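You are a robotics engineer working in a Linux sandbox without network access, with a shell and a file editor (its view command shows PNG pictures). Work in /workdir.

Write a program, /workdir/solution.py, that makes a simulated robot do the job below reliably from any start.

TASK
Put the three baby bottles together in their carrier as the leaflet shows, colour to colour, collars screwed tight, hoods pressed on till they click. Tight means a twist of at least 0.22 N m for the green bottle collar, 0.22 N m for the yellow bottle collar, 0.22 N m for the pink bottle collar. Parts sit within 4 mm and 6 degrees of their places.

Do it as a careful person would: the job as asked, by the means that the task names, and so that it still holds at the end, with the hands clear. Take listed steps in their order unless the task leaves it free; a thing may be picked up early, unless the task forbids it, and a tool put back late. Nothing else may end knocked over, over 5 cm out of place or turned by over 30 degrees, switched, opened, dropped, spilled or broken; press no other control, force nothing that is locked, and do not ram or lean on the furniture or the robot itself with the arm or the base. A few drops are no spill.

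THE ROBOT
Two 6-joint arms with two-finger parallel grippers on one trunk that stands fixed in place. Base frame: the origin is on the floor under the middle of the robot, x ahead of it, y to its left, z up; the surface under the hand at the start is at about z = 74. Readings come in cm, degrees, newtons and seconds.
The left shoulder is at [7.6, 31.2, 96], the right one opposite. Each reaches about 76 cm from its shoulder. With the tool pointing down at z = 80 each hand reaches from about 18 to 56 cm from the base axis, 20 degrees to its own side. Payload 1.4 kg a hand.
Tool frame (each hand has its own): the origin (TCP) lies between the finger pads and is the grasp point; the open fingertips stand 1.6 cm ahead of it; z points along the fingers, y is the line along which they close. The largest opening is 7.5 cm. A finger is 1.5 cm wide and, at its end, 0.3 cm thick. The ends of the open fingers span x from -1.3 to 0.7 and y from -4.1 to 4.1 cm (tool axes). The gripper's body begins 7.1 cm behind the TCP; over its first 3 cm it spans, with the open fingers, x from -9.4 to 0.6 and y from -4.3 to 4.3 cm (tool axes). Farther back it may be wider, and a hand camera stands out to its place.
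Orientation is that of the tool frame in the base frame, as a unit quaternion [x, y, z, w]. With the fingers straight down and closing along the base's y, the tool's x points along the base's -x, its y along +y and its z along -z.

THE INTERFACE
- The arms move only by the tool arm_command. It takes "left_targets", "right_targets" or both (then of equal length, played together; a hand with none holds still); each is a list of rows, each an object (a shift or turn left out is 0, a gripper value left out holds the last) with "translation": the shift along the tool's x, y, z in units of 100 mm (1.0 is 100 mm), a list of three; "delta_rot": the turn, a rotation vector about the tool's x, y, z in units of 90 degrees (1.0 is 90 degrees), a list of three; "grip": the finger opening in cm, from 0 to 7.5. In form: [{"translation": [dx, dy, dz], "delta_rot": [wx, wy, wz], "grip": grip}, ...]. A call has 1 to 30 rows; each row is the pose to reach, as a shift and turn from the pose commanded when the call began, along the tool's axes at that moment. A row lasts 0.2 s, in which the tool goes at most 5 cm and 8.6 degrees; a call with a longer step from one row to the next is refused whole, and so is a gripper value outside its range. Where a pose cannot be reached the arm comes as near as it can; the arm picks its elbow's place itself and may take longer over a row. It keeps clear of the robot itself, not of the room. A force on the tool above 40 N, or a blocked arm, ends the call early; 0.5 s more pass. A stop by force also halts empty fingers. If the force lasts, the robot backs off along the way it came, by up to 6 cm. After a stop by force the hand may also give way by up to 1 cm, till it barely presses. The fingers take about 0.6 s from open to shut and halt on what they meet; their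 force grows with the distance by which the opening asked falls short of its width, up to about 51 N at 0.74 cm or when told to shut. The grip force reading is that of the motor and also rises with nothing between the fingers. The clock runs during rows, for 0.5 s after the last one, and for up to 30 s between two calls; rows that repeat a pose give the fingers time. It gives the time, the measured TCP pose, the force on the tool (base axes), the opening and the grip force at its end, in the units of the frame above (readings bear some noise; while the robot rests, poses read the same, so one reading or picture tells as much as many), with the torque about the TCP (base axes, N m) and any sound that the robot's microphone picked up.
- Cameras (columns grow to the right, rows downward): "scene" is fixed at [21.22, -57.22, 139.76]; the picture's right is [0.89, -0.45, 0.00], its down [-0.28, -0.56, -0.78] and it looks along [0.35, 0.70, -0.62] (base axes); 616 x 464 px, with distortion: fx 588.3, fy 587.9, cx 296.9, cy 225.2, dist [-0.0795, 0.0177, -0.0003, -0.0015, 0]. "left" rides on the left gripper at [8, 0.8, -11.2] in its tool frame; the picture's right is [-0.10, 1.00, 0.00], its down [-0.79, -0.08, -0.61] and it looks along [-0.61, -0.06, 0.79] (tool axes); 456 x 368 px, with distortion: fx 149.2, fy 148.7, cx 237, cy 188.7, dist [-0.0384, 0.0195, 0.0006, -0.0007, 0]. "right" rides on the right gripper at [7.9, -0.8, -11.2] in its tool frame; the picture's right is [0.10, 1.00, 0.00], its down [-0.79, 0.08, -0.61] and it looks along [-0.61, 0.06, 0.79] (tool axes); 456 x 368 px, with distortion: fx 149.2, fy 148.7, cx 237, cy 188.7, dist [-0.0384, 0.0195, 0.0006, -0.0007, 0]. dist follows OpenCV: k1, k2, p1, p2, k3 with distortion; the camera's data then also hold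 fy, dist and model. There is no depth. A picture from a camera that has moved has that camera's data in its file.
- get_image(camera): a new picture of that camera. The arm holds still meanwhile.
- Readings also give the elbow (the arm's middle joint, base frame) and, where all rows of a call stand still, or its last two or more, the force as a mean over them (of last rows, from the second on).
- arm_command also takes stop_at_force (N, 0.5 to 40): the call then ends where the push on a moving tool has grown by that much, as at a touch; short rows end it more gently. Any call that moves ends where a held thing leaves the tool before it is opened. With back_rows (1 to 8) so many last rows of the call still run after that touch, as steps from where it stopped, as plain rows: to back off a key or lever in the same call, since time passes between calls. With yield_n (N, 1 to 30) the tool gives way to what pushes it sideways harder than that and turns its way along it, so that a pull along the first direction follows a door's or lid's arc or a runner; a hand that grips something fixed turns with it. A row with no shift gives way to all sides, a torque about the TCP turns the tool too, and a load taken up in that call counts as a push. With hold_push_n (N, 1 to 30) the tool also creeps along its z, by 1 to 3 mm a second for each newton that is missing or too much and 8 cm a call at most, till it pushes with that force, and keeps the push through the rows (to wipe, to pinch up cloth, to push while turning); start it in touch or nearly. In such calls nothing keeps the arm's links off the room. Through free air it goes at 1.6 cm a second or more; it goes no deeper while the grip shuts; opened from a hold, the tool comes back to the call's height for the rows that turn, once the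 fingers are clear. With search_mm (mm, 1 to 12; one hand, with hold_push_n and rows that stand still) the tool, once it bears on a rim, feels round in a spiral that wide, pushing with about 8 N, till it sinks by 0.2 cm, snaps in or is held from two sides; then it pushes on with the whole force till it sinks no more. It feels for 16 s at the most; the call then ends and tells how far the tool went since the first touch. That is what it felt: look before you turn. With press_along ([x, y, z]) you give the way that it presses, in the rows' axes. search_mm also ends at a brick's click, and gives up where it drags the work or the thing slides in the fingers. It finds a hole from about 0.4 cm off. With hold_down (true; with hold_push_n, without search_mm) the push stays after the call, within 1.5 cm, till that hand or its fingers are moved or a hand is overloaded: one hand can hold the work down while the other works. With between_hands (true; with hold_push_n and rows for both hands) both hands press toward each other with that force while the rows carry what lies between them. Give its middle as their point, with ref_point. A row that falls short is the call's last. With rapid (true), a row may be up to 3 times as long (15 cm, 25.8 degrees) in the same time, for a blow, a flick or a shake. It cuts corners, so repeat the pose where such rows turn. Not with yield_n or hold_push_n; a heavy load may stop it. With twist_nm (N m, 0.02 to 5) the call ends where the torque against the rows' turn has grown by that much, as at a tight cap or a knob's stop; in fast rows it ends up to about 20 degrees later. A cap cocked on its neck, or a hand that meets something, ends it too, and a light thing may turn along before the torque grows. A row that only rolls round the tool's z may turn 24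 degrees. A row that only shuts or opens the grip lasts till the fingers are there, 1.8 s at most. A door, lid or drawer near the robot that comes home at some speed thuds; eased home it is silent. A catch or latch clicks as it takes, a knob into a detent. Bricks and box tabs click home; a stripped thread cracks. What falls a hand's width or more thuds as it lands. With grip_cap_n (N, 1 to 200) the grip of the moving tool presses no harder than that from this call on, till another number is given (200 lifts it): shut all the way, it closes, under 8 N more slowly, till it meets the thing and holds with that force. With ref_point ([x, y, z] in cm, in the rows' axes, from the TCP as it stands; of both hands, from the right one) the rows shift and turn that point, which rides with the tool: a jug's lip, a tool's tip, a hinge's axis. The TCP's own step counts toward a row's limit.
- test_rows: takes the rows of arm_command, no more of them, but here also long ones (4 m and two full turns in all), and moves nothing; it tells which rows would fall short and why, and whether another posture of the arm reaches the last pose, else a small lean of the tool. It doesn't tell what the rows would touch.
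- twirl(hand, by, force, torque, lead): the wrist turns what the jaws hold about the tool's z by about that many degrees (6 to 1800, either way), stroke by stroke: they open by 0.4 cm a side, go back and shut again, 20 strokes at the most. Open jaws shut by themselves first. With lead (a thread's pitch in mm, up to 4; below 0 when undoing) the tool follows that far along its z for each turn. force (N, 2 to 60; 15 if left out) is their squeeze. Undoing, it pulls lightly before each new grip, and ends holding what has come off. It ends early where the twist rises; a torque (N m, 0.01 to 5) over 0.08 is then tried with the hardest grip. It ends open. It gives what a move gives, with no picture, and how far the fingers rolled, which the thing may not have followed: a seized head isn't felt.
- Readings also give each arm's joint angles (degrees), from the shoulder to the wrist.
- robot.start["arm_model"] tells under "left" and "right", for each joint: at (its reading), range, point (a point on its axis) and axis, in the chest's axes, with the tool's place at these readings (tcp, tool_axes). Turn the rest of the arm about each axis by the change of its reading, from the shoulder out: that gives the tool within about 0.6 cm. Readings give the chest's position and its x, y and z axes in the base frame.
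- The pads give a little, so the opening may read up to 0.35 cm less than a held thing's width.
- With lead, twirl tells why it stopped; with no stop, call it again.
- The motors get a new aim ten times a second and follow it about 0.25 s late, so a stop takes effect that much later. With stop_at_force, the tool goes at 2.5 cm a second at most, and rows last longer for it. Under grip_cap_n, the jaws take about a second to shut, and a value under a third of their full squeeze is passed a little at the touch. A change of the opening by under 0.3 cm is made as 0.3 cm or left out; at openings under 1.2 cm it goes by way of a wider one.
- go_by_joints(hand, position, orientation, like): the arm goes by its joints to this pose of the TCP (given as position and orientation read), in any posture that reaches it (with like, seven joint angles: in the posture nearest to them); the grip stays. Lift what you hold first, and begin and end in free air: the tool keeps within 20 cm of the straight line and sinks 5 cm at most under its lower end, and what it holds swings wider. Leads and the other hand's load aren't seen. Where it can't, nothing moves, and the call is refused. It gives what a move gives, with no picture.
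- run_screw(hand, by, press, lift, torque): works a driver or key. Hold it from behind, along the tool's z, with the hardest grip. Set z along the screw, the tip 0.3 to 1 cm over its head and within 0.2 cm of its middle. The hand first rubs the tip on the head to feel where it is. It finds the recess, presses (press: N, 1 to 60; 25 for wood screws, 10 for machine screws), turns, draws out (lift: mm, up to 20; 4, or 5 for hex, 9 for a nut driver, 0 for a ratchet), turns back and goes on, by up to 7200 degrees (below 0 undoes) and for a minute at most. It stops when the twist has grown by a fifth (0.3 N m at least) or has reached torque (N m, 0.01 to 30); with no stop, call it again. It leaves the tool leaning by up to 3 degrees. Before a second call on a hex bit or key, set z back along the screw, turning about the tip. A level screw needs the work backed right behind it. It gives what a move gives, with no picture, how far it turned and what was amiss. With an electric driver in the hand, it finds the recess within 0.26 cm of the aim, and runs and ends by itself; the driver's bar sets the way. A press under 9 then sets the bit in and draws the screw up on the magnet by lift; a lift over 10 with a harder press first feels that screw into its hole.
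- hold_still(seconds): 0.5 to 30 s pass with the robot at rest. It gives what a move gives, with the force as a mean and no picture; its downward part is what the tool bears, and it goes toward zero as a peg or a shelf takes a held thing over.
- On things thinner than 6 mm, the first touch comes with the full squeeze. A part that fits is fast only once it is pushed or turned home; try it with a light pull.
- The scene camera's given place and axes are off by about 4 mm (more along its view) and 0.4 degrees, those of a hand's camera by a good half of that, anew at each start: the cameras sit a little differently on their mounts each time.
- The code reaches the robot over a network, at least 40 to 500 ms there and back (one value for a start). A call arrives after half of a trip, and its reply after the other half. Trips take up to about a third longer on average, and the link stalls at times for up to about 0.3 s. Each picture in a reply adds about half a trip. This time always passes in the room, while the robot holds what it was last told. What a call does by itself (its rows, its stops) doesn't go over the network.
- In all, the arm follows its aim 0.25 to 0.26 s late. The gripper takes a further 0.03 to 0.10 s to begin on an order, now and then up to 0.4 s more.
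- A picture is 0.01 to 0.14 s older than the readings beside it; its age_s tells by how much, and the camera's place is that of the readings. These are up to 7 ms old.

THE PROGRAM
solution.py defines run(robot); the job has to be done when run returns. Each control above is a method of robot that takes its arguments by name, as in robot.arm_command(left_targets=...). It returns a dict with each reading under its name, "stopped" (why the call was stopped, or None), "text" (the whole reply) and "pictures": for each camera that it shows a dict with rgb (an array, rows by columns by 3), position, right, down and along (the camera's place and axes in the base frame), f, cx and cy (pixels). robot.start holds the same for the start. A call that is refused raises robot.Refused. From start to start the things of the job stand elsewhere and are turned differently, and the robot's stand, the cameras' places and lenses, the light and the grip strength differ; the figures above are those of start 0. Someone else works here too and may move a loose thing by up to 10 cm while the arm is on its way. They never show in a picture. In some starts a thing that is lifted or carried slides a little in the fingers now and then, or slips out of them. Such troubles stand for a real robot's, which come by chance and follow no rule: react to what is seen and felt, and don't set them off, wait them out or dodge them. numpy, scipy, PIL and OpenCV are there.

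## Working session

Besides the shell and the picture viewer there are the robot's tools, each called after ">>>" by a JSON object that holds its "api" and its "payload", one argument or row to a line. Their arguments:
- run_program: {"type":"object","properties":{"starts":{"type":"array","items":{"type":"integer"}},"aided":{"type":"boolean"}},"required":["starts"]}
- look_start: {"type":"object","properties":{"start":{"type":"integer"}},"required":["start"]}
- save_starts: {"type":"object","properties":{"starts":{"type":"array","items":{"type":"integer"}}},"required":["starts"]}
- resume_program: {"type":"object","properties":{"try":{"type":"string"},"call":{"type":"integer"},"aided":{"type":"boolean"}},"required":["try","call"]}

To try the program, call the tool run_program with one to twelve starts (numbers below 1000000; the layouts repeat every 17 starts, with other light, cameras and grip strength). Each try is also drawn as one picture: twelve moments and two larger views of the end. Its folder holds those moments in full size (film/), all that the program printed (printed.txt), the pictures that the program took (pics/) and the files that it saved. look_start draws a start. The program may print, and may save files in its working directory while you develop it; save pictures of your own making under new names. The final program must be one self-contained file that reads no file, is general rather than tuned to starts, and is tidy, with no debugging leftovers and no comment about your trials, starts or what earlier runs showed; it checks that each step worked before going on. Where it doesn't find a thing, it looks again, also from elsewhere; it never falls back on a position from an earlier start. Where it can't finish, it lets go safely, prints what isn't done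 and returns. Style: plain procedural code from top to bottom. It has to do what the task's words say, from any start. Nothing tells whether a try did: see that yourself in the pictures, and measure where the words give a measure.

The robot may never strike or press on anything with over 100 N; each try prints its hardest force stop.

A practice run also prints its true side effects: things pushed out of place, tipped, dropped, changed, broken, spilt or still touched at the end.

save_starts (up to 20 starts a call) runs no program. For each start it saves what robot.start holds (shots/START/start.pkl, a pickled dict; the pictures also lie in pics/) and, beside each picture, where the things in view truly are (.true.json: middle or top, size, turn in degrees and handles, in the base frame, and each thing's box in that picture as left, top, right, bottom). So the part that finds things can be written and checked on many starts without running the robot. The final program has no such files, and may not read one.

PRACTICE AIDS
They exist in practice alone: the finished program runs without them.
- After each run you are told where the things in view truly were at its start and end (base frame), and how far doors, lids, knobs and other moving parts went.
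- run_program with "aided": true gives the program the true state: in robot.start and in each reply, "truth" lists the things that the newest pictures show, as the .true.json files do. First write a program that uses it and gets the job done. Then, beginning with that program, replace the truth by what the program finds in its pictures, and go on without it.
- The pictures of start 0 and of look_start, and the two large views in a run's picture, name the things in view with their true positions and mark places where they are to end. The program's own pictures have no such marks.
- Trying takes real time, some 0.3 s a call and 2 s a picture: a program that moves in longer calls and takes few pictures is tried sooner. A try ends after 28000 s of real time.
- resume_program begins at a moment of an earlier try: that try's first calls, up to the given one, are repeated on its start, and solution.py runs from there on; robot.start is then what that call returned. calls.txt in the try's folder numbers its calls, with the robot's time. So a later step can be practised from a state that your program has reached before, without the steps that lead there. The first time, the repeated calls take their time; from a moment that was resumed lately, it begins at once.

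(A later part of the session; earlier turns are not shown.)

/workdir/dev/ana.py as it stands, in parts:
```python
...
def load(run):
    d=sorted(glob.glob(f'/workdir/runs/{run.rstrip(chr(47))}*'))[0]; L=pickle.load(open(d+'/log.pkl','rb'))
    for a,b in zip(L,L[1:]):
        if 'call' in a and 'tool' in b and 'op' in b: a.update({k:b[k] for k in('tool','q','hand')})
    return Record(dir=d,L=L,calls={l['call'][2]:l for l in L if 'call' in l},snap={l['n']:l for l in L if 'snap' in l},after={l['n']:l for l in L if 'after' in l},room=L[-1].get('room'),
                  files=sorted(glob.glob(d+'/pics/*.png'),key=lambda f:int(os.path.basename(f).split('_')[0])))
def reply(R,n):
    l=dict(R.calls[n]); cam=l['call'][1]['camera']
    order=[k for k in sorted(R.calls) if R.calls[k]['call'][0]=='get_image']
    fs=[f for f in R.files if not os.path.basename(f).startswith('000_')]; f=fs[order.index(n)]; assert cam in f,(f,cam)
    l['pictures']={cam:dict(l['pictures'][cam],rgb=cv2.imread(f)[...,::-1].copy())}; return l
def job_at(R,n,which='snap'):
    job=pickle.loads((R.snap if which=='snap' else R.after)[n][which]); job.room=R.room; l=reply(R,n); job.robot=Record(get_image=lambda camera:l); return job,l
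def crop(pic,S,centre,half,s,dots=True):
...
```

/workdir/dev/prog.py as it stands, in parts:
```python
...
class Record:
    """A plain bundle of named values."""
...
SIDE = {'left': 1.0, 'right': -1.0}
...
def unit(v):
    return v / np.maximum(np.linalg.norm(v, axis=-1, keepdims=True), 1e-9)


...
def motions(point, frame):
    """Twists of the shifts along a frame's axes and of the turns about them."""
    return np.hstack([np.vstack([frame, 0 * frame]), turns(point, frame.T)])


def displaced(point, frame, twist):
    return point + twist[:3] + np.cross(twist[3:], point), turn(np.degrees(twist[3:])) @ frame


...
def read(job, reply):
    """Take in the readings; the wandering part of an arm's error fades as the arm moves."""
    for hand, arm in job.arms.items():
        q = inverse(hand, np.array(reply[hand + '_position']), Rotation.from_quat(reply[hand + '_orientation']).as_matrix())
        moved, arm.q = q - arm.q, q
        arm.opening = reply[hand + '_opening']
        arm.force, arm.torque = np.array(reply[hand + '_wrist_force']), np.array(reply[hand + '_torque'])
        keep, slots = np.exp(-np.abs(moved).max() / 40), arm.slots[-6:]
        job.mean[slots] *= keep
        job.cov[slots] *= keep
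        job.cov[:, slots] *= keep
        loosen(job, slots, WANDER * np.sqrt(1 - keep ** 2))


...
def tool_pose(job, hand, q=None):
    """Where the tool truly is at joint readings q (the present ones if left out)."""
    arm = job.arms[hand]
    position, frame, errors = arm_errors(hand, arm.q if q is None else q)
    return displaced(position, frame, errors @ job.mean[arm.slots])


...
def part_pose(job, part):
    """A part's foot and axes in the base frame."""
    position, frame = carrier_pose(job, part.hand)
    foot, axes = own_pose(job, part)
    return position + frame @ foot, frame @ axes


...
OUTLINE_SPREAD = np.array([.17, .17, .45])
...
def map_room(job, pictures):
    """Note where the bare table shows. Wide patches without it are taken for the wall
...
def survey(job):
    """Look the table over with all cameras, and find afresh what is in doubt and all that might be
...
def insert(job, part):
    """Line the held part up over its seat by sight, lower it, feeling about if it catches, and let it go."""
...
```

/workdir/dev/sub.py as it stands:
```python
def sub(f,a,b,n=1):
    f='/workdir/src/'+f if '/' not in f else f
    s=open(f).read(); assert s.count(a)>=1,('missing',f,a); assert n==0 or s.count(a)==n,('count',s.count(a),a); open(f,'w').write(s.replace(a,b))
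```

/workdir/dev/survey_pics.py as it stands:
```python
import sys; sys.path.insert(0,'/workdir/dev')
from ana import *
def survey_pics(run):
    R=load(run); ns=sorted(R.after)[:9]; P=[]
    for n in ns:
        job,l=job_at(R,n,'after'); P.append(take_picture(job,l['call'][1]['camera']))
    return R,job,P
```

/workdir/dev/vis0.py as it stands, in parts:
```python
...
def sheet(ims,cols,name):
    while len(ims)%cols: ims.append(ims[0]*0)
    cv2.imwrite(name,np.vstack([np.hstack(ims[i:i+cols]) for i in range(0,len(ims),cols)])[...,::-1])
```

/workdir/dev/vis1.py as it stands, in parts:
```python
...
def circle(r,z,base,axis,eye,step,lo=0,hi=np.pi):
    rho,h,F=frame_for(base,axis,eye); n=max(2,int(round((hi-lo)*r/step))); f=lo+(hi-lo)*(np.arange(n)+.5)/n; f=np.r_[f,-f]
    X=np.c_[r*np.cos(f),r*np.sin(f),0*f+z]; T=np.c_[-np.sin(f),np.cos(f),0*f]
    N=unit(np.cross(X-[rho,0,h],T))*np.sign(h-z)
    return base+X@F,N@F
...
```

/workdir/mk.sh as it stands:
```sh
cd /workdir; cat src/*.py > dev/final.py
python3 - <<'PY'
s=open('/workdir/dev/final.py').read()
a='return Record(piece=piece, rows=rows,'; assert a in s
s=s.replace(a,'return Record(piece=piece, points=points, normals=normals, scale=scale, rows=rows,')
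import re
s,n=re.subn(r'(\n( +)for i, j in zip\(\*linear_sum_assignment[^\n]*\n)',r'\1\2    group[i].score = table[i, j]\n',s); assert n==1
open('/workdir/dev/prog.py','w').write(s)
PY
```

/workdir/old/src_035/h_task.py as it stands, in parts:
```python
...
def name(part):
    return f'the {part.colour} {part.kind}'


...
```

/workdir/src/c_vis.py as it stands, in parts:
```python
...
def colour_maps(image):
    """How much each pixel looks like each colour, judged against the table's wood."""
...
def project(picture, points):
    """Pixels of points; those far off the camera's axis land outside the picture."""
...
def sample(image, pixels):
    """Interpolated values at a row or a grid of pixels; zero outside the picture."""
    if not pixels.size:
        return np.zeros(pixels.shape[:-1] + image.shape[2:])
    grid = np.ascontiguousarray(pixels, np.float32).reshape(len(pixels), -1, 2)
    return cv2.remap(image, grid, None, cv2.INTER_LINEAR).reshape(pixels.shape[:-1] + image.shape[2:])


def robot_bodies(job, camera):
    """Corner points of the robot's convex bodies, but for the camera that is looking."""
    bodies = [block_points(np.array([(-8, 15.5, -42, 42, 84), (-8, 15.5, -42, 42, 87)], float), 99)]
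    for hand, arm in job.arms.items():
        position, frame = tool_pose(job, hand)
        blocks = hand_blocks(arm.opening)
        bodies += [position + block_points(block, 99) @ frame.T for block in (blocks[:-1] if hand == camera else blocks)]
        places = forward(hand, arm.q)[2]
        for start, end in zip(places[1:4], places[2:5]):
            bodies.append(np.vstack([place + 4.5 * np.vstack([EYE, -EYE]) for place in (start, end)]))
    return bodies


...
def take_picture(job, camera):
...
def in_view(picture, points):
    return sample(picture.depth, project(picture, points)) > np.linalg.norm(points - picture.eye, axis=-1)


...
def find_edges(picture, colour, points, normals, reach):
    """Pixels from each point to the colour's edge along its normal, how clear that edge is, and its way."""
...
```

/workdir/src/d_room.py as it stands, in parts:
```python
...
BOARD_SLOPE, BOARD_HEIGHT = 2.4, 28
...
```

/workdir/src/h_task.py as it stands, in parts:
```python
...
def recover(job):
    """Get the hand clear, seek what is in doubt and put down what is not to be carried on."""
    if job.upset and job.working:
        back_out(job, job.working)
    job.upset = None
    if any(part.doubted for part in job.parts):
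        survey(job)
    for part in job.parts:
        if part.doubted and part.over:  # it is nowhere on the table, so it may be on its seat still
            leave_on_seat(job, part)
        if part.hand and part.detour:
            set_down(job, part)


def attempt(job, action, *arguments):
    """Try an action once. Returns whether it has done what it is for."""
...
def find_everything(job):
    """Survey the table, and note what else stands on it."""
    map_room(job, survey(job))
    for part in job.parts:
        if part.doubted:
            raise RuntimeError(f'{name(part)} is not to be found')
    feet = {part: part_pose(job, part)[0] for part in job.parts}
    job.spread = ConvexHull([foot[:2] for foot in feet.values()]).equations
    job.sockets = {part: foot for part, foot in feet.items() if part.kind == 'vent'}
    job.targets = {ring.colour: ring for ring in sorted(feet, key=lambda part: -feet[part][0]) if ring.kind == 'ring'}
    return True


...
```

View /workdir/view/a.png

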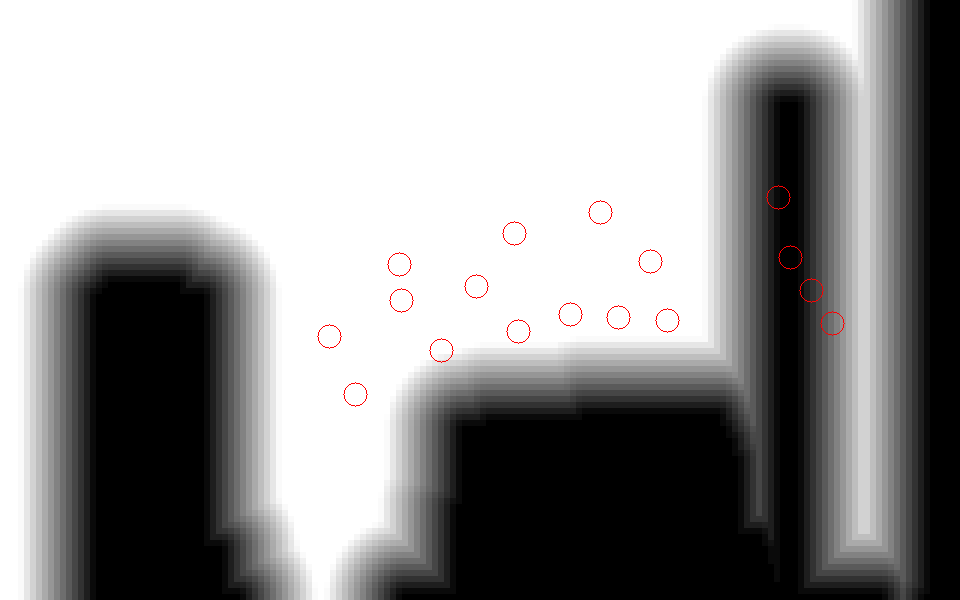

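```bash
cd /workdir && cat > dev/room_test.py <<'EOF'
import sys; sys.path.insert(0,'/workdir/dev')
from survey_pics import *
ims=[]
for run in sys.argv[1:]:
    R,job,P=survey_pics(run)
    st=[l for l in R.L if 'step' in l][0]; job=pickle.loads(st['step'])
    cells=np.dstack([*np.indices(ROOM_SIZE[:2]),np.zeros(ROOM_SIZE[:2])])+ROOM_CORNER
    wood,views,rgb=np.zeros(ROOM_SIZE[:2]),np.full(ROOM_SIZE[:2],1e-6),np.zeros(ROOM_SIZE[:2]+(3,))
    for p in P:
        w=in_view(p,cells)*unit(p.eye-cells)[...,2]**4; wood+=w*sample(p.maps['wood'],project(p,cells)); views+=w; rgb+=w[...,None]*sample(p.image,project(p,cells))
    map_room(job,P)
    a=(rgb/views[...,None])[...,::-1]; b=np.dstack([255*(wood/views>.4),255*(wood/views>.4)*.8+50*(job.room[...,0]<0),255*(job.room[...,0]<0)]).clip(0,255)
    im=cv2.resize(np.hstack([a,b]).astype(np.uint8),None,fx=2,fy=2,interpolation=cv2.INTER_NEAREST)
    for q in job.parts:
        f=part_pose(job,q)[0]; cv2.circle(im,(int((f[1]+240)*2),int(f[0]*2)),5,(0,0,0),1)
    cv2.putText(im,run,(5,195),0,.5,(0,255,0),1); ims.append(im)
vis0.sheet(ims,2,'view/a.png') if 0 else cv2.imwrite('view/a.png',np.vstack([np.hstack((ims+[0*ims[0]])[i:i+2]) for i in range(0,len(ims),2)]))
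EOF
python3 dev/room_test.py 041_start19 041_start22 041_start28 041_start29 039_start3 039_start6 039_start8 039_start15 039_start16 039_start17
```

```text
(no output)
```

View /workdir/view/a.png

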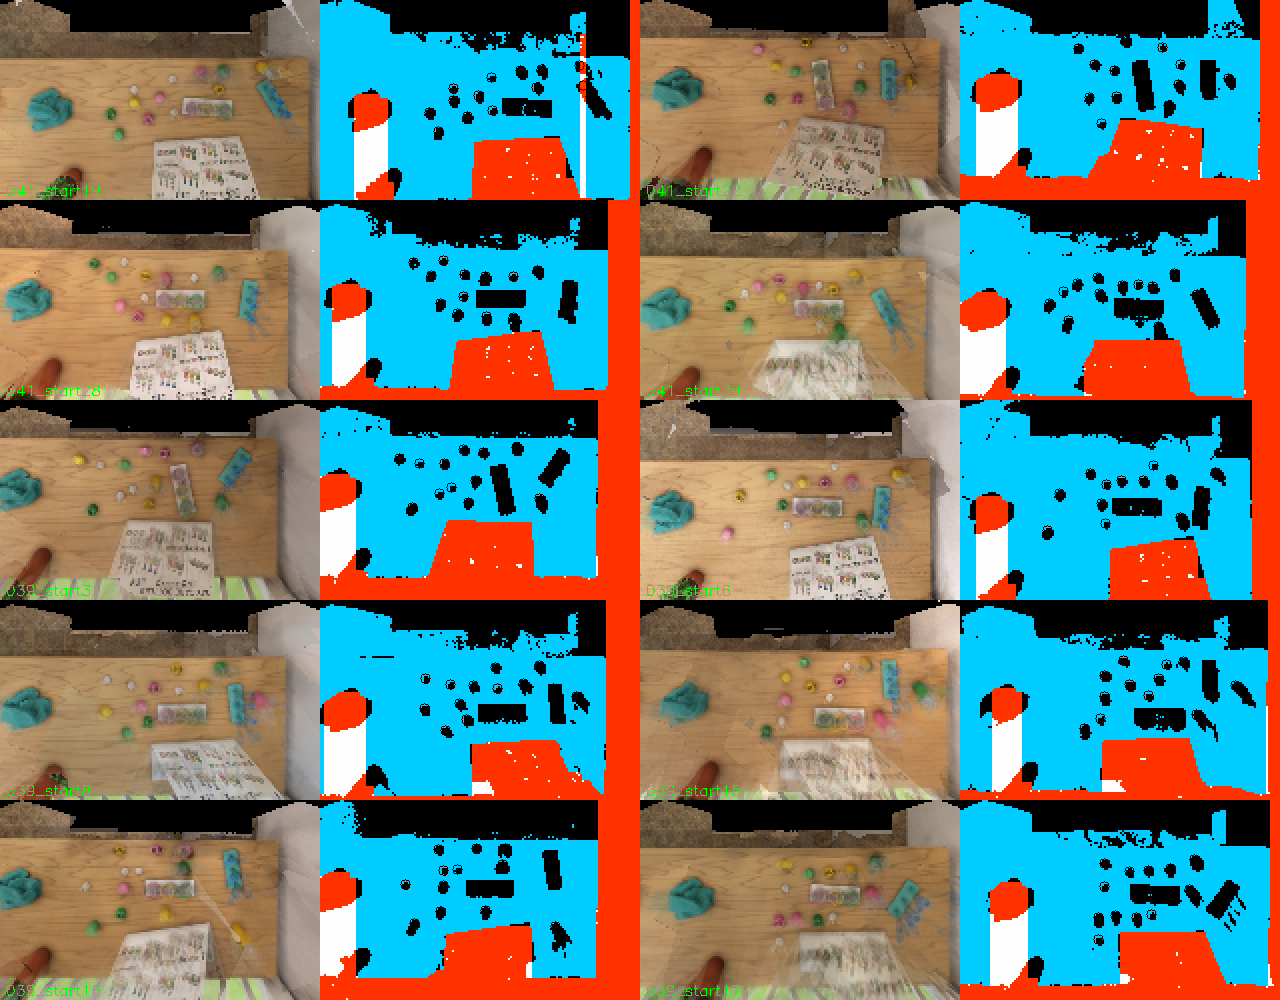

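```bash
cd /workdir && cat > /tmp/e5.py <<'EOF'
import sys,re; sys.path.insert(0,'/workdir/dev')
from sub import sub
sub('d_room.py','''    for part in job.parts:
        if part.known:
            table |= np.linalg.norm(cells - part_pose(job, part)[0], axis=-1) < 4.5
    wide = ndimage.binary_opening(np.pad(~table, 12, constant_values=True), np.ones((11, 11)))[12:-12, 12:-12]
    behind = np.cumsum(wide & (np.cumsum(~wide, 0) > 8), 0)
    height = np.minimum(BOARD_SLOPE * np.cumsum(behind > 0, 0), BOARD_HEIGHT)
    height[:, ((~wide).sum(0) <= 8) & (cells[0, :, 1] > 0)] = 99
''','''    feet = np.array([part_pose(job, part)[0] for part in job.parts])
    table |= np.linalg.norm(cells[:, :, None] - feet, axis=-1).min(-1) < 4.5
    wide = ndimage.binary_opening(np.pad(~table, 12, constant_values=True), np.ones((11, 11)))[12:-12, 12:-12]
    past_edge = cells[..., 0] > feet[:, 0].min()
    behind = np.cumsum(wide & past_edge, 0) > 0
    height = np.minimum(BOARD_SLOPE * np.cumsum(behind, 0), BOARD_HEIGHT)
    height[:, ((past_edge & ~wide).sum(0) <= 8) & (cells[0, :, 1] > 0)] = 99
''')
sub('h_task.py','''    map_room(job, survey(job))
    for part in job.parts:
        if part.doubted:
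            raise RuntimeError(f'{name(part)} is not to be found')
''','''    pictures = survey(job)
    for part in job.parts:
        if part.doubted:
            raise RuntimeError(f'{name(part)} is not to be found')
    map_room(job, pictures)
''')
EOF
python3 /tmp/e5.py; sh mk.sh; cat > /tmp/t.py <<'EOF'
import sys; sys.path.insert(0,'/workdir/dev')
from ana import *
import glob
for run in sorted(glob.glob('/workdir/runs/0[34][89 1]_*')):
    run=run.split('/')[-1]+'/'
    try: R=load(run)
    except Exception: continue
    n0=[l['n'] for l in R.L if l.get('what')=='vent']; n0=n0[0] if n0 else 200; out=[]
    for n,l in sorted(R.calls.items()):
        if n<n0 and l['call'][1].get('grip_cap_n')==15 and l['ctx'][-1]=='pick' and 'tool' in l and l['tool'][0][2]>83:
            p,f=l['tool']; h=l['hand']; tip=min((p+f@[x,0,1.6])[2] for x in(-.8,.5))-74
            out.append(f"{h[0]}{np.degrees(np.arctan2(-f[2,0],-f[2,2])):.0f}:{tip:.2f}/{l[h+'_opening']:.2f}")
    print(run,*out[:14])
EOF
python3 /tmp/t.py
```

```text
038_start1/ l20:9.58/3.44 r20:9.52/3.49 l0:9.55/3.56
038_start11/ l20:9.43/3.40 r25:9.57/3.50 l25:9.44/3.55 l10:9.49/3.48
038_start12/ l20:9.48/3.48 l30:9.56/3.46 l35:9.53/3.48
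038_start14/ l20:9.41/3.51 l15:9.47/3.48 l5:9.56/3.40
038_start3/ l20:9.56/3.50 l10:9.48/3.72 l5:9.53/3.63
038_start4/ l5:9.44/3.72 l-0:9.61/3.51 l10:9.41/3.65
038_start6/ l30:9.62/3.70 l20:9.71/3.49 l20:9.53/3.54
038_start8/ l30:9.54/3.46 l25:9.48/3.44 l20:9.56/3.40
039_start15/ l25:9.55/3.84 l25:9.55/3.78 l30:9.71/3.69
039_start16/ l10:9.46/3.71 l35:9.49/3.71 r10:9.53/3.59
039_start17/ l5:9.51/4.12 l5:9.60/4.00 l5:9.93/3.70 l5:9.49/4.10 l5:9.48/4.10 l5:9.81/3.73 l10:9.54/3.90 l10:9.64/3.88
039_start3/ l20:9.59/3.48 l10:9.50/3.70 l5:9.52/3.61
039_start6/ l20:9.64/3.47 l20:9.47/3.54 l30:9.48/3.66
039_start8/ l30:9.63/3.46 l25:9.54/3.42 l20:9.47/3.46
041_start19/ l15:9.50/3.47 l15:9.47/3.51
041_start22/ l15:9.54/4.14 l15:9.50/4.12 l15:9.75/3.89 l25:9.49/4.09 l25:9.71/3.89 l25:9.72/3.86 l5:9.38/4.34 l5:9.67/4.03 l5:9.93/3.75
041_start28/ l10:9.56/3.47 l25:9.56/3.50 l20:9.59/3.47
041_start29/ l35:9.49/3.48 l20:9.50/3.48 l30:9.55/3.48
```

```bash
cd /workdir && cat > /tmp/t.py <<'EOF'
import sys; sys.path.insert(0,'/workdir/dev')
from ana import *
ims=[]
for run in ['041_start22','039_start17','041_start29','039_start8','039_start15','038_start14']:
    R=load(run); n=sorted(R.after)[2]
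    job,l=job_at(R,n); job.mean[:]=0; pic=take_picture(job,'left'); p,f=tool_pose(job,'left'); op=job.arms['left'].opening
    c=p+f@[0,0,.3]; s=6; half=52
    im=crop(pic,[],c,half,s); u,v=project(pic,c); u0,v0=int(u)-half,int(v)-half; M=np.array([[s,0,-(u0-.5)*s-.5],[0,s,-(v0-.5)*s-.5]],float)
    for sd in(-1,1):
        for x,y,z in[(.5,0,1.6),(-.8,0,1.6),(.5,.3,1.6),(.5,0,0),(.5,0,-2),(.5,1.3,-2),(-3.5,0,-2)]:
            q=M@np.r_[project(pic,p+f@[x,sd*(op/2+y),z]),1]; cv2.circle(im,(int(round(q[0])),int(round(q[1]))),2,(255,0,0),-1)
    im=im[150:500]; cv2.putText(im,run+' %.2f'%op,(200,20),0,.7,(255,255,255),2); ims.append(im)
cv2.imwrite('view/a.png',np.vstack([np.hstack(ims[i:i+2]) for i in range(0,6,2)])[...,::-1])
EOF
python3 /tmp/t.py
```

```text
(no output)
```

View /workdir/view/a.png

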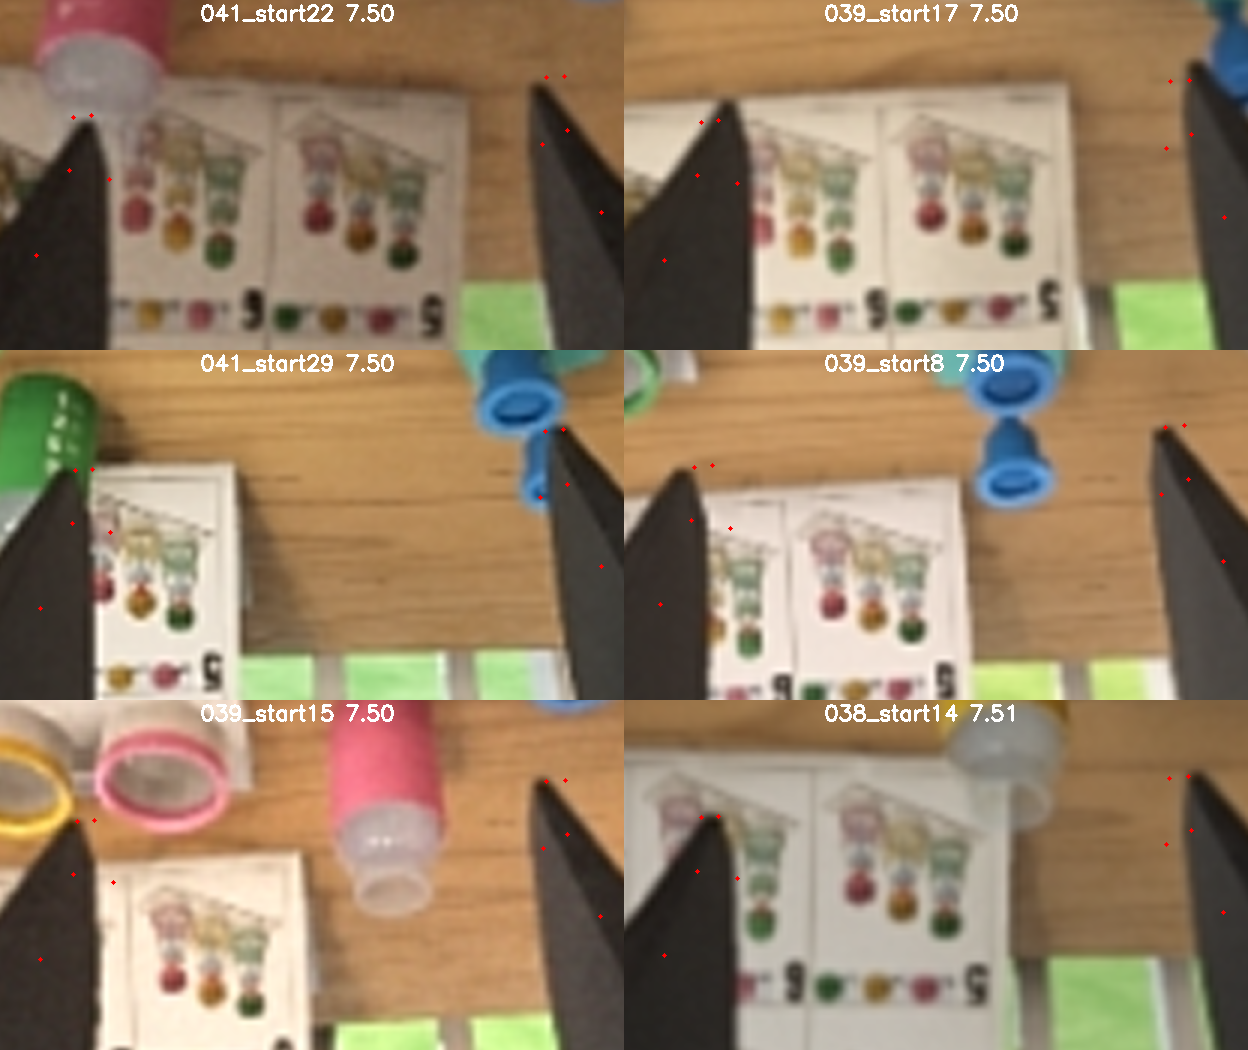

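```bash
cd /workdir && cat > dev/finger_data.py <<'EOF'
import sys; sys.path.insert(0,'/workdir/dev')
from ana import *
D=[]; seen=set()
for d in sorted(glob.glob('/workdir/runs/0*_start*'),reverse=True):
    run=d.split('/')[-1]; s=int(run.split('start')[1])
    if s in seen or int(run[:3])<35: continue
    try:
        R=load(run+'/' if 0 else run); assert R.dir==d
        out=[]
        for n in sorted(R.after)[1:9]:
            l=reply(R,n); cam=l['call'][1]['camera']; shot=l['pictures'][cam]
            p=np.array(l[cam+'_position']); f=Rotation.from_quat(l[cam+'_orientation']).as_matrix()
            a,_,b=np.linalg.svd(np.array([shot['right'],shot['down'],shot['along']],float).T); im=shot['rgb'].astype(np.float32)
            out.append(Record(start=s,hand=cam,image=im,maps={'dark':colour_maps(im)['dark']},eye=f.T@(np.array(shot['position'])-p),axes=f.T@a@b,focal=np.array([shot['f'],shot['fy']]),centre=np.array([shot['cx'],shot['cy']]),distortion=np.array(shot['dist'],float),opening=l[cam+'_opening']))
        D+=out; seen.add(s)
    except Exception as e: print(run,'skip',repr(e)[:60])
pickle.dump(D,open('/tmp/finger_data.pkl','wb')); print(sorted(seen),len(D))
EOF
python3 dev/finger_data.py; cat > /tmp/t.py <<'EOF'
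import sys; sys.path.insert(0,'/workdir/dev')
from ana import *
D=pickle.load(open('/tmp/finger_data.pkl','rb'))
print([ (d.start,d.hand[0],d.eye.round(2).tolist()) for d in D[::4]][:8])
ims=[]
for hand in SIDE:
    ref=[d for d in D if d.hand==hand][0]
    # mean dark map on the plane through the tips, square to the view
    c=np.array([0,0,1.]); g=np.stack(np.meshgrid(np.arange(-6,6,.02),np.arange(-2,3.5,.02)),-1); P=c+g[...,:1]*[0,1,0]+g[...,1:]*unit(np.array([-.79,0,-.61]))
    a=np.mean([sample(d.maps['dark'],project(d,P)) for d in D if d.hand==hand],0); b=np.mean([sample(d.image,project(d,P)) for d in D if d.hand==hand][4:8],0)
    ims.append(np.hstack([np.dstack([a*255]*3),b[...,::-1]]))
cv2.imwrite('view/a.png',np.vstack(ims))
EOF
python3 /tmp/t.py
```

```text
041_start29 skip KeyError('left_position')
041_start28 skip KeyError('left_position')
041_start22 skip KeyError('left_position')
041_start19 skip KeyError('left_position')
040_start26 skip FileNotFoundError(2, 'No such file or directory')
040_start24 skip FileNotFoundError(2, 'No such file or directory')
040_start21 skip FileNotFoundError(2, 'No such file or directory')
040_start18 skip FileNotFoundError(2, 'No such file or directory')
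039_start8 skip KeyError('left_position')
039_start6 skip KeyError('left_position')
039_start3 skip KeyError('left_position')
039_start17 skip KeyError('left_position')
039_start16 skip KeyError('left_position')
039_start15 skip KeyError('left_position')
038_start8 skip KeyError('left_position')
038_start6 skip KeyError('left_position')
038_start4 skip KeyError('left_position')
038_start3 skip KeyError('left_position')
038_start14 skip KeyError('left_position')
038_start12 skip KeyError('left_position')
038_start11 skip KeyError('left_position')
038_start1 skip KeyError('left_position')
037_start8 skip KeyError('left_position')
037_start6 skip KeyError('left_position')
037_start5 skip KeyError('left_position')
037_start4 skip KeyError('left_position')
037_start3 skip KeyError('left_position')
037_start2 skip KeyError('left_position')
037_start10 skip KeyError('left_position')
037_start1 skip KeyError('left_position')
036_start4 skip KeyError('left_position')
036_start13 skip KeyError('left_position')
036_start1 skip KeyError('left_position')
036_start0 skip KeyError('left_position')
035_start9 skip KeyError('left_position')
035_start7 skip KeyError('left_position')
035_start4 skip KeyError('left_position')
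035_start13 skip KeyError('left_position')
[] 0
[]Traceback (most recent call last):
  File "/tmp/t.py", line 7, in <module>
    ref=[d for d in D if d.hand==hand][0]
        ~~~~~~~~~~~~~~~~~~~~~~~~~~~~~~^^^
IndexError: list index out of range
```

View /workdir/view/a.png

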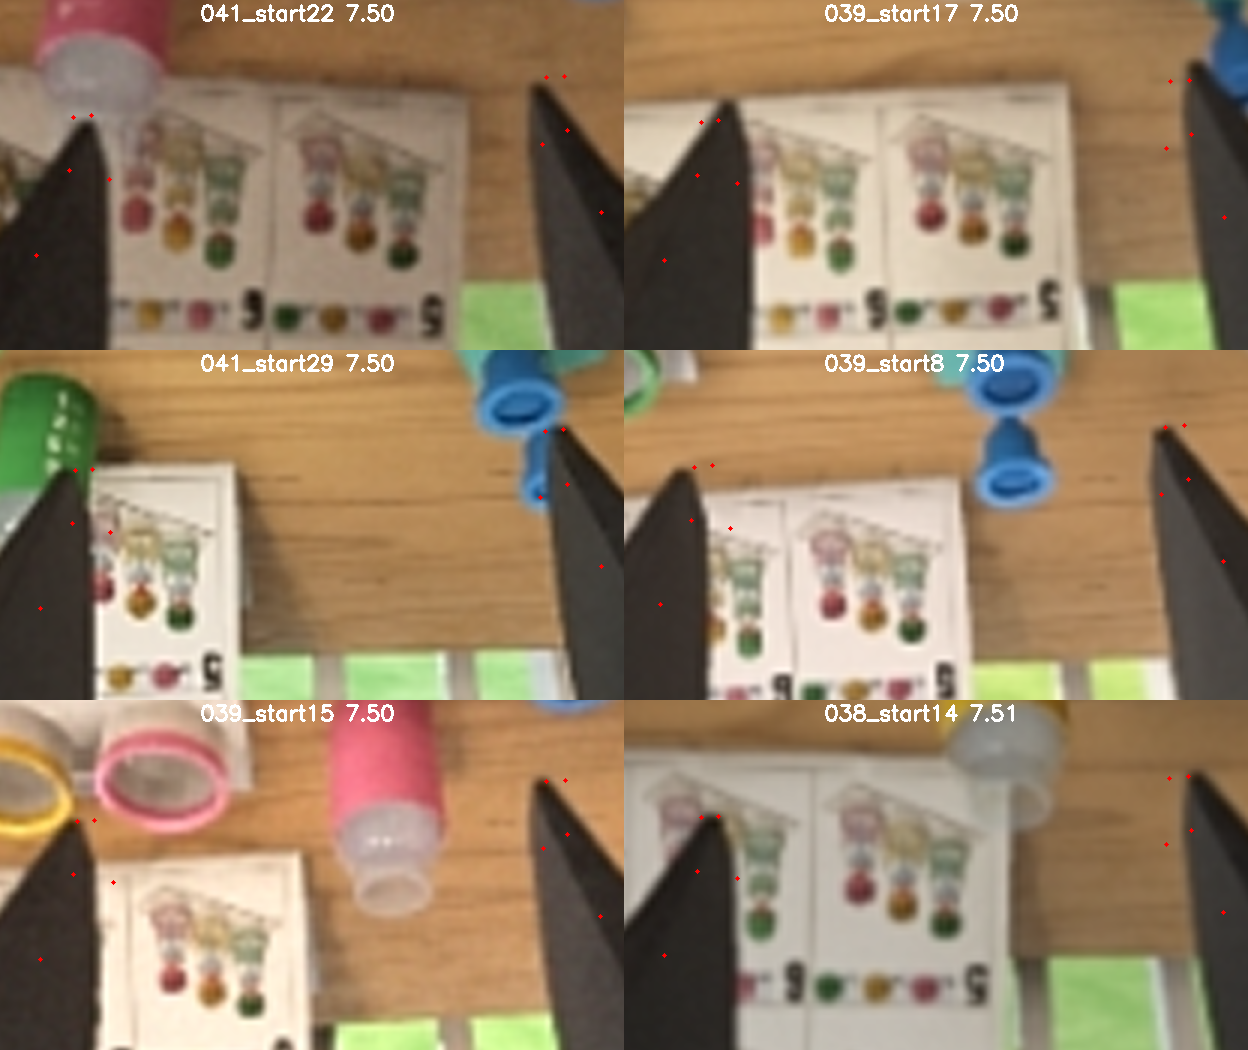

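```bash
cd /workdir && python3 - <<'EOF'
import sys; sys.path.insert(0,'/workdir/dev')
from sub import sub
sub('/workdir/dev/finger_data.py',"shot=l['pictures'][cam]\n","shot=l['pictures'][cam]; l=R.calls[max(k for k in R.calls if k<n and 'left_position' in R.calls[k])]\n")
EOF
python3 dev/finger_data.py | tail -1; python3 /tmp/t.py
```

```text
[0, 1, 2, 3, 4, 5, 6, 7, 8, 9, 10, 11, 12, 13, 14, 15, 16, 17, 19, 22, 28, 29] 176
[(29, 'l', [8.0, 0.71, -11.25]), (29, 'r', [7.92, -0.73, -11.18]), (28, 'l', [7.88, 0.73, -11.23]), (28, 'r', [8.0, -0.76, -11.17]), (22, 'l', [7.86, 0.79, -11.25]), (22, 'r', [8.01, -0.78, -11.21]), (19, 'l', [7.98, 0.86, -11.22]), (19, 'r', [7.92, -0.81, -11.2])][ WARN:0@3.851] global loadsave.cpp:1063 imwrite_ Unsupported depth image for selected encoder is fallbacked to CV_8U.
```

View /workdir/view/a.png

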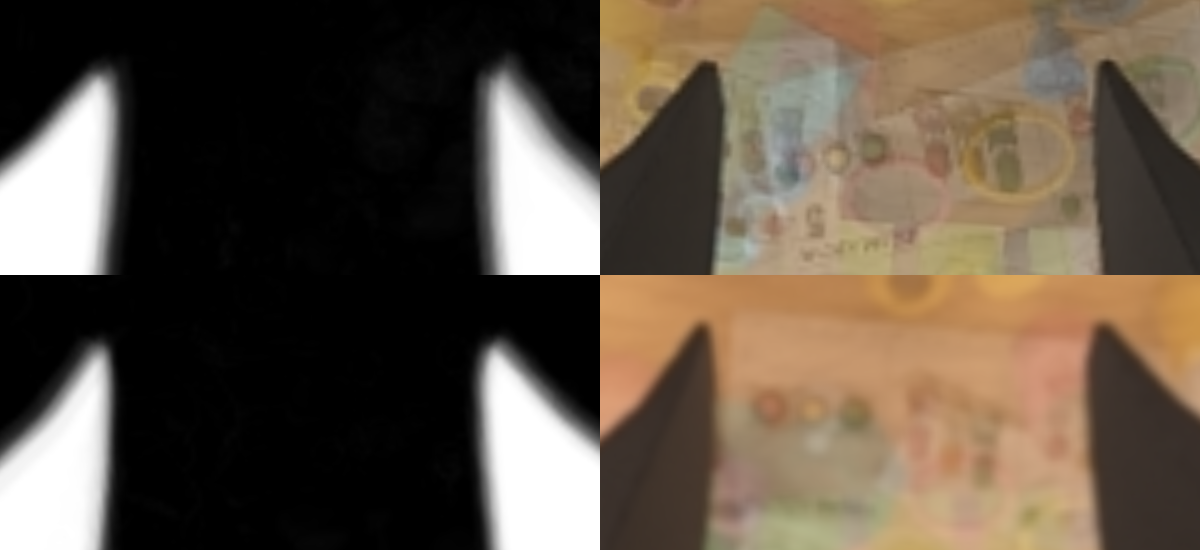

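```bash
cd /workdir && cat > dev/finger_fit.py <<'EOF'
import sys; sys.path.insert(0,'/workdir/dev')
from ana import *
D=pickle.load(open('/tmp/finger_data.pkl','rb'))
def corners(th): 
    xb,xa,xc,t,te,y0,zt=th
    return np.array([(xb,y0,0),(xa,y0,zt),(xc,y0,zt),(xc,y0+t,zt),(xc,y0+te,-.6)])+[0,3.75,0]
CNT=(8,3,1,8)
def outl(th,side,eye):
    C=corners(th)*[1,side,1]; P=[];N=[]
    for a,b,k in zip(C,C[1:],CNT):
        p=a+np.outer((np.arange(k)+.5)/k,b-a); P.append(p); N.append(side*unit(np.cross(b-a,p-eye)))
    return np.vstack(P),np.vstack(N)
th=np.array([-1.9,-.6,.5,.3,1.2,0,1.6]); G={}
for d in D: G.setdefault((d.start,d.hand),[]).append(d); d.eye0,d.axes0=d.eye,d.axes
M={k:np.zeros(6) for k in G}; SP=np.r_[.25,.25,.45,[.25]*3]
d=D[0]; P,N=outl(th,1,d.eye); print('normal check',N[[0,-1]])
for it,reach in enumerate((9,6,4,3,3,2,2)):
    K=len(th); n=K+6*len(G); H=np.zeros((n,n)); g=np.zeros(n); res=[]; single={}
    for i,(k,ds) in enumerate(G.items()):
        sl=np.r_[:K,K+6*i:K+6*i+6]
        H[sl[K:],sl[K:]]+=SP**-2; g[sl[K:]]-=M[k]/SP**2
        for d in ds:
            mt=motions(d.eye0,d.axes0); d.eye,d.axes=displaced(d.eye0,d.axes0,mt@M[k]); Hs=np.diag(SP**-2); gs=-M[k]/SP**2
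            for side in(-1,1):
                P,N=outl(th,side,d.eye); off,cl,way,sc=find_edges(d,'dark',P,N,reach)
                J=np.c_[np.array([((outl(th+.01*e,side,d.eye)[0]-P)*N).sum(1)/.01 for e in np.eye(K)]).T, -np.c_[N,np.cross(P,N)]@mt]*sc[:,None]
                w=cl/(1+(off/max(.6,reach/2))**2)/.25; B=np.c_[way,np.ones(len(way))]; R_=np.c_[J,off]
                sh=B.T@(R_*w[:,None]); blk=R_.T@(R_*w[:,None])-sh.T@np.linalg.solve(B.T@(B*w[:,None])+np.diag(OUTLINE_SPREAD**-2),sh)
                H[np.ix_(sl,sl)]+=blk[:-1,:-1]; g[sl]+=blk[:-1,-1]; res.append(np.where(cl>.5,off,np.nan)); Hs=Hs+blk[K:-1,K:-1]; gs=gs+blk[K:-1,-1]
            single.setdefault(k,[]).append(np.linalg.solve(Hs,gs))
    H[np.arange(K),np.arange(K)]+=[1,1,1e1,1,1,1e1,1e1]
    x=np.linalg.solve(H,g); th=th+x[:K]
    for i,k in enumerate(G): M[k]=M[k]+x[K+6*i:K+6*i+6]
    res=np.array(res); print(reach,th,'rms',np.sqrt(np.nanmean(res**2)).round(2),'valid',np.isfinite(res).mean().round(2))
print('mean resid',np.nanmean(res,0)); A=np.array(list(M.values())); print('mount mean',A.mean(0),'sd',A.std(0)); print('single picture sd',np.concatenate([np.array(v)-np.mean(v,0) for v in single.values()]).std(0))
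for k in sorted(M):
    d=G[k][0]; mt=motions(d.eye0,d.axes0)@M[k]; print(k,(mt[:3]+np.cross(mt[3:],[0,0,1.6])),end=' | ') if k[1]=='left' else 0
EOF
python3 dev/finger_fit.py
```

```text
normal check [[-0.16 -0.98  0.13]
 [ 0.73  0.64  0.26]]
9 [-4.47 -1.65 -0.52  0.44  1.4   0.59  3.26] rms 2.32 valid 0.95
6 [-5.85 -2.47 -1.07  0.31  1.44  0.89  4.3 ] rms 0.91 valid 0.99
4 [-6.55 -2.93 -1.42  0.29  1.62  1.07  4.91] rms 0.58 valid 0.99
3 [-6.95 -3.19 -1.6   0.26  1.75  1.17  5.25] rms 0.59 valid 0.98
3 [-7.27 -3.37 -1.74  0.24  1.85  1.24  5.5 ] rms 0.6 valid 0.98
2 [-7.35 -3.43 -1.76  0.21  1.87  1.26  5.58] rms 0.57 valid 0.98
2 [-7.42 -3.47 -1.79  0.2   1.89  1.27  5.63] rms 0.56 valid 0.97
mean resid [-0.15 -0.04  0.02  0.08  0.19  0.19 -0.02 -0.16  0.02  0.06 -0.01  0.07  0.79  0.32 -0.13 -0.61 -0.92 -0.33  0.36  1.11]
mount mean [ 0.04 -0.02 -0.05  0.02  0.02  0.02] sd [0.25 0.18 0.39 0.1  0.12 0.16]
single picture sd [0.02 0.02 0.03 0.02 0.02 0.04]
(0, 'left') [0.18 0.21 0.14] | (1, 'left') [-0.39  0.07  0.2 ] | (2, 'left') [ 0.33  0.54 -0.32] | (3, 'left') [-0.14  0.44 -0.03] | (4, 'left') [-0.49  0.05  0.2 ] | (5, 'left') [-0.22  0.33  0.32] | (6, 'left') [ 0.17  0.4  -0.09] | (7, 'left') [ 0.09  0.25 -0.03] | (8, 'left') [0.02 0.54 0.1 ] | (9, 'left') [0.17 0.29 0.  ] | (10, 'left') [0.28 0.65 0.59] | (11, 'left') [0.25 0.22 0.22] | (12, 'left') [0.04 0.28 0.42] | (13, 'left') [ 0.21  0.03 -0.34] | (14, 'left') [-0.16  0.08  0.2 ] | (15, 'left') [ 0.17  0.62 -0.26] | (16, 'left') [ 0.18  0.15 -0.29] | (17, 'left') [-0.01 -0.09 -0.64] | (19, 'left') [-0.17  0.21  0.35] | (22, 'left') [ 0.75  0.48 -0.9 ] | (28, 'left') [-0.16  0.05  0.22] | (29, 'left') [-0.28  0.33  0.48] | 
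```

```bash
cd /workdir && sed -i 's/(xc,y0+te,-.6)/(xc,y0+te,0)/; s/+=\[1,1,1e1,1,1,1e1,1e1\]/+=[1,1,1e1,1,1,1e8,1e8]/; s/CNT=(8,3,1,8)/CNT=(7,2,1,6)/; s/th=np.array(\[-1.9,-.6,.5,.3,1.2,0,1.6\])/th=np.array([-1.9,-.6,.5,.3,.9,0,1.6])/' dev/finger_fit.py && cat >> dev/finger_fit.py <<'EOF'
print()
for h in SIDE:
    A=np.array([M[k] for k in M if k[1]==h]); print(h,A.mean(0),A.std(0))
EOF
python3 dev/finger_fit.py
```

```text
normal check [[-0.16 -0.98  0.13]
 [ 0.71  0.66  0.25]]
9 [-1.95 -0.48  0.46  0.4   0.63  0.    1.6 ] rms 2.01 valid 0.94
6 [-1.94 -0.5   0.52  0.32  0.59  0.    1.6 ] rms 0.63 valid 0.99
4 [-1.95 -0.51  0.54  0.3   0.58  0.    1.6 ] rms 0.48 valid 0.99
3 [-1.94 -0.51  0.55  0.29  0.57  0.    1.6 ] rms 0.44 valid 0.98
3 [-1.94 -0.51  0.55  0.29  0.57  0.    1.6 ] rms 0.43 valid 0.98
2 [-1.94 -0.51  0.57  0.28  0.55  0.    1.6 ] rms 0.39 valid 0.97
2 [-1.94 -0.51  0.58  0.27  0.55  0.    1.6 ] rms 0.37 valid 0.96
mean resid [-0.04  0.02  0.01 -0.01 -0.01  0.03 -0.01  0.04 -0.1   0.04  0.04 -0.   -0.01 -0.03 -0.01 -0.  ]
mount mean [ 0.03 -0.05  0.21  0.01  0.01  0.02] sd [0.13 0.15 0.3  0.05 0.05 0.11]
single picture sd [0.02 0.02 0.03 0.01 0.01 0.04]
(0, 'left') [ 0.04 -0.01  0.32] | (1, 'left') [-0.42 -0.15  0.35] | (2, 'left') [ 0.17  0.24 -0.04] | (3, 'left') [-0.2   0.17  0.18] | (4, 'left') [-0.48 -0.18  0.37] | (5, 'left') [-0.3   0.06  0.48] | (6, 'left') [0.02 0.14 0.15] | (7, 'left') [-0.05  0.02  0.19] | (8, 'left') [-0.08  0.26  0.29] | (9, 'left') [0.03 0.01 0.23] | (10, 'left') [0.13 0.33 0.68] | (11, 'left') [ 0.07 -0.05  0.39] | (12, 'left') [-0.08 -0.    0.54] | (13, 'left') [ 0.01 -0.21  0.01] | (14, 'left') [-0.24 -0.15  0.36] | (15, 'left') [0.02 0.25 0.  ] | (16, 'left') [ 0.01 -0.09  0.01] | (17, 'left') [-0.11 -0.3  -0.29] |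 (19, 'left') [-0.25 -0.05  0.48] | (22, 'left') [ 0.48  0.16 -0.47] | (28, 'left') [-0.21 -0.15  0.38] | (29, 'left') [-0.32  0.08  0.57] | 
left [ 0.02 -0.08  0.23  0.01  0.02 -0.01] [0.15 0.15 0.31 0.05 0.05 0.09]
right [ 0.04 -0.03  0.19 -0.    0.01  0.05] [0.1  0.14 0.28 0.05 0.05 0.12]
```

```bash
cd /workdir && sed -i 's/+=\[1,1,1e1,1,1,1e8,1e8\]/+=[1,1,1e1,1,1,1,1e8]/; s/CNT=(7,2,1,6)/CNT=(4,4,4,4)/; s/SP=np.r_\[.25,.25,.45/SP=np.r_[.15,.15,.3/; s/(9,6,4,3,3,2,2)/(9,6,4,3,3,2,2,2,2)/' dev/finger_fit.py && python3 dev/finger_fit.py | tail -8 | cut -c1-1200
```

```text
2 [-2.   -0.56  0.52  0.29  0.57  0.08  1.6 ] rms 0.4 valid 0.91
2 [-2.   -0.56  0.52  0.29  0.56  0.07  1.6 ] rms 0.4 valid 0.9
mean resid [ 0.01  0.03  0.01  0.03  0.07  0.05 -0.05 -0.06 -0.08  0.07  0.15 -0.08  0.04 -0.   -0.01  0.02]
mount mean [ 0.03  0.01 -0.04 -0.01  0.02  0.05] sd [0.11 0.13 0.3  0.1  0.1  0.15]
single picture sd [0.02 0.02 0.03 0.01 0.02 0.05]
(0, 'left') [0.15 0.01 0.05] | (1, 'left') [-0.32 -0.14  0.12] | (2, 'left') [ 0.27  0.26 -0.28] | (3, 'left') [-0.1   0.18 -0.05] | (4, 'left') [-0.39 -0.17  0.11] | (5, 'left') [-0.2   0.08  0.23] | (6, 'left') [ 0.12  0.15 -0.09] | (7, 'left') [ 0.05  0.03 -0.06] | (8, 'left') [0.01 0.27 0.04] | (9, 'left') [ 0.14  0.03 -0.02] | (10, 'left') [0.24 0.34 0.44] | (11, 'left') [ 0.18 -0.04  0.16] | (12, 'left') [0.02 0.02 0.28] | (13, 'left') [ 0.11 -0.2  -0.24] | (14, 'left') [-0.14 -0.14  0.13] | (15, 'left') [ 0.13  0.28 -0.22] | (16, 'left') [ 0.11 -0.08 -0.24] | (17, 'left') [-0.02 -0.28 -0.56] | (19, 'left') [-0.15 -0.04  0.25] | (22, 'left') [ 0.58  0.17 -0.73] | (28, 'left') [-0.11 -0.14  0.14] | (29, 'left') [-0.22  0.09  0.31] | 
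left [ 0.03 -0.01 -0.02  0.    0.01  0.  ] [0.13 0.14 0.31 0.11 0.1  0.1 ]
right [ 0.04  0.03 -0.06 -0.02  0.02  0.09] [0.09 0.12 0.29 0.09 0.09 0.17]
```

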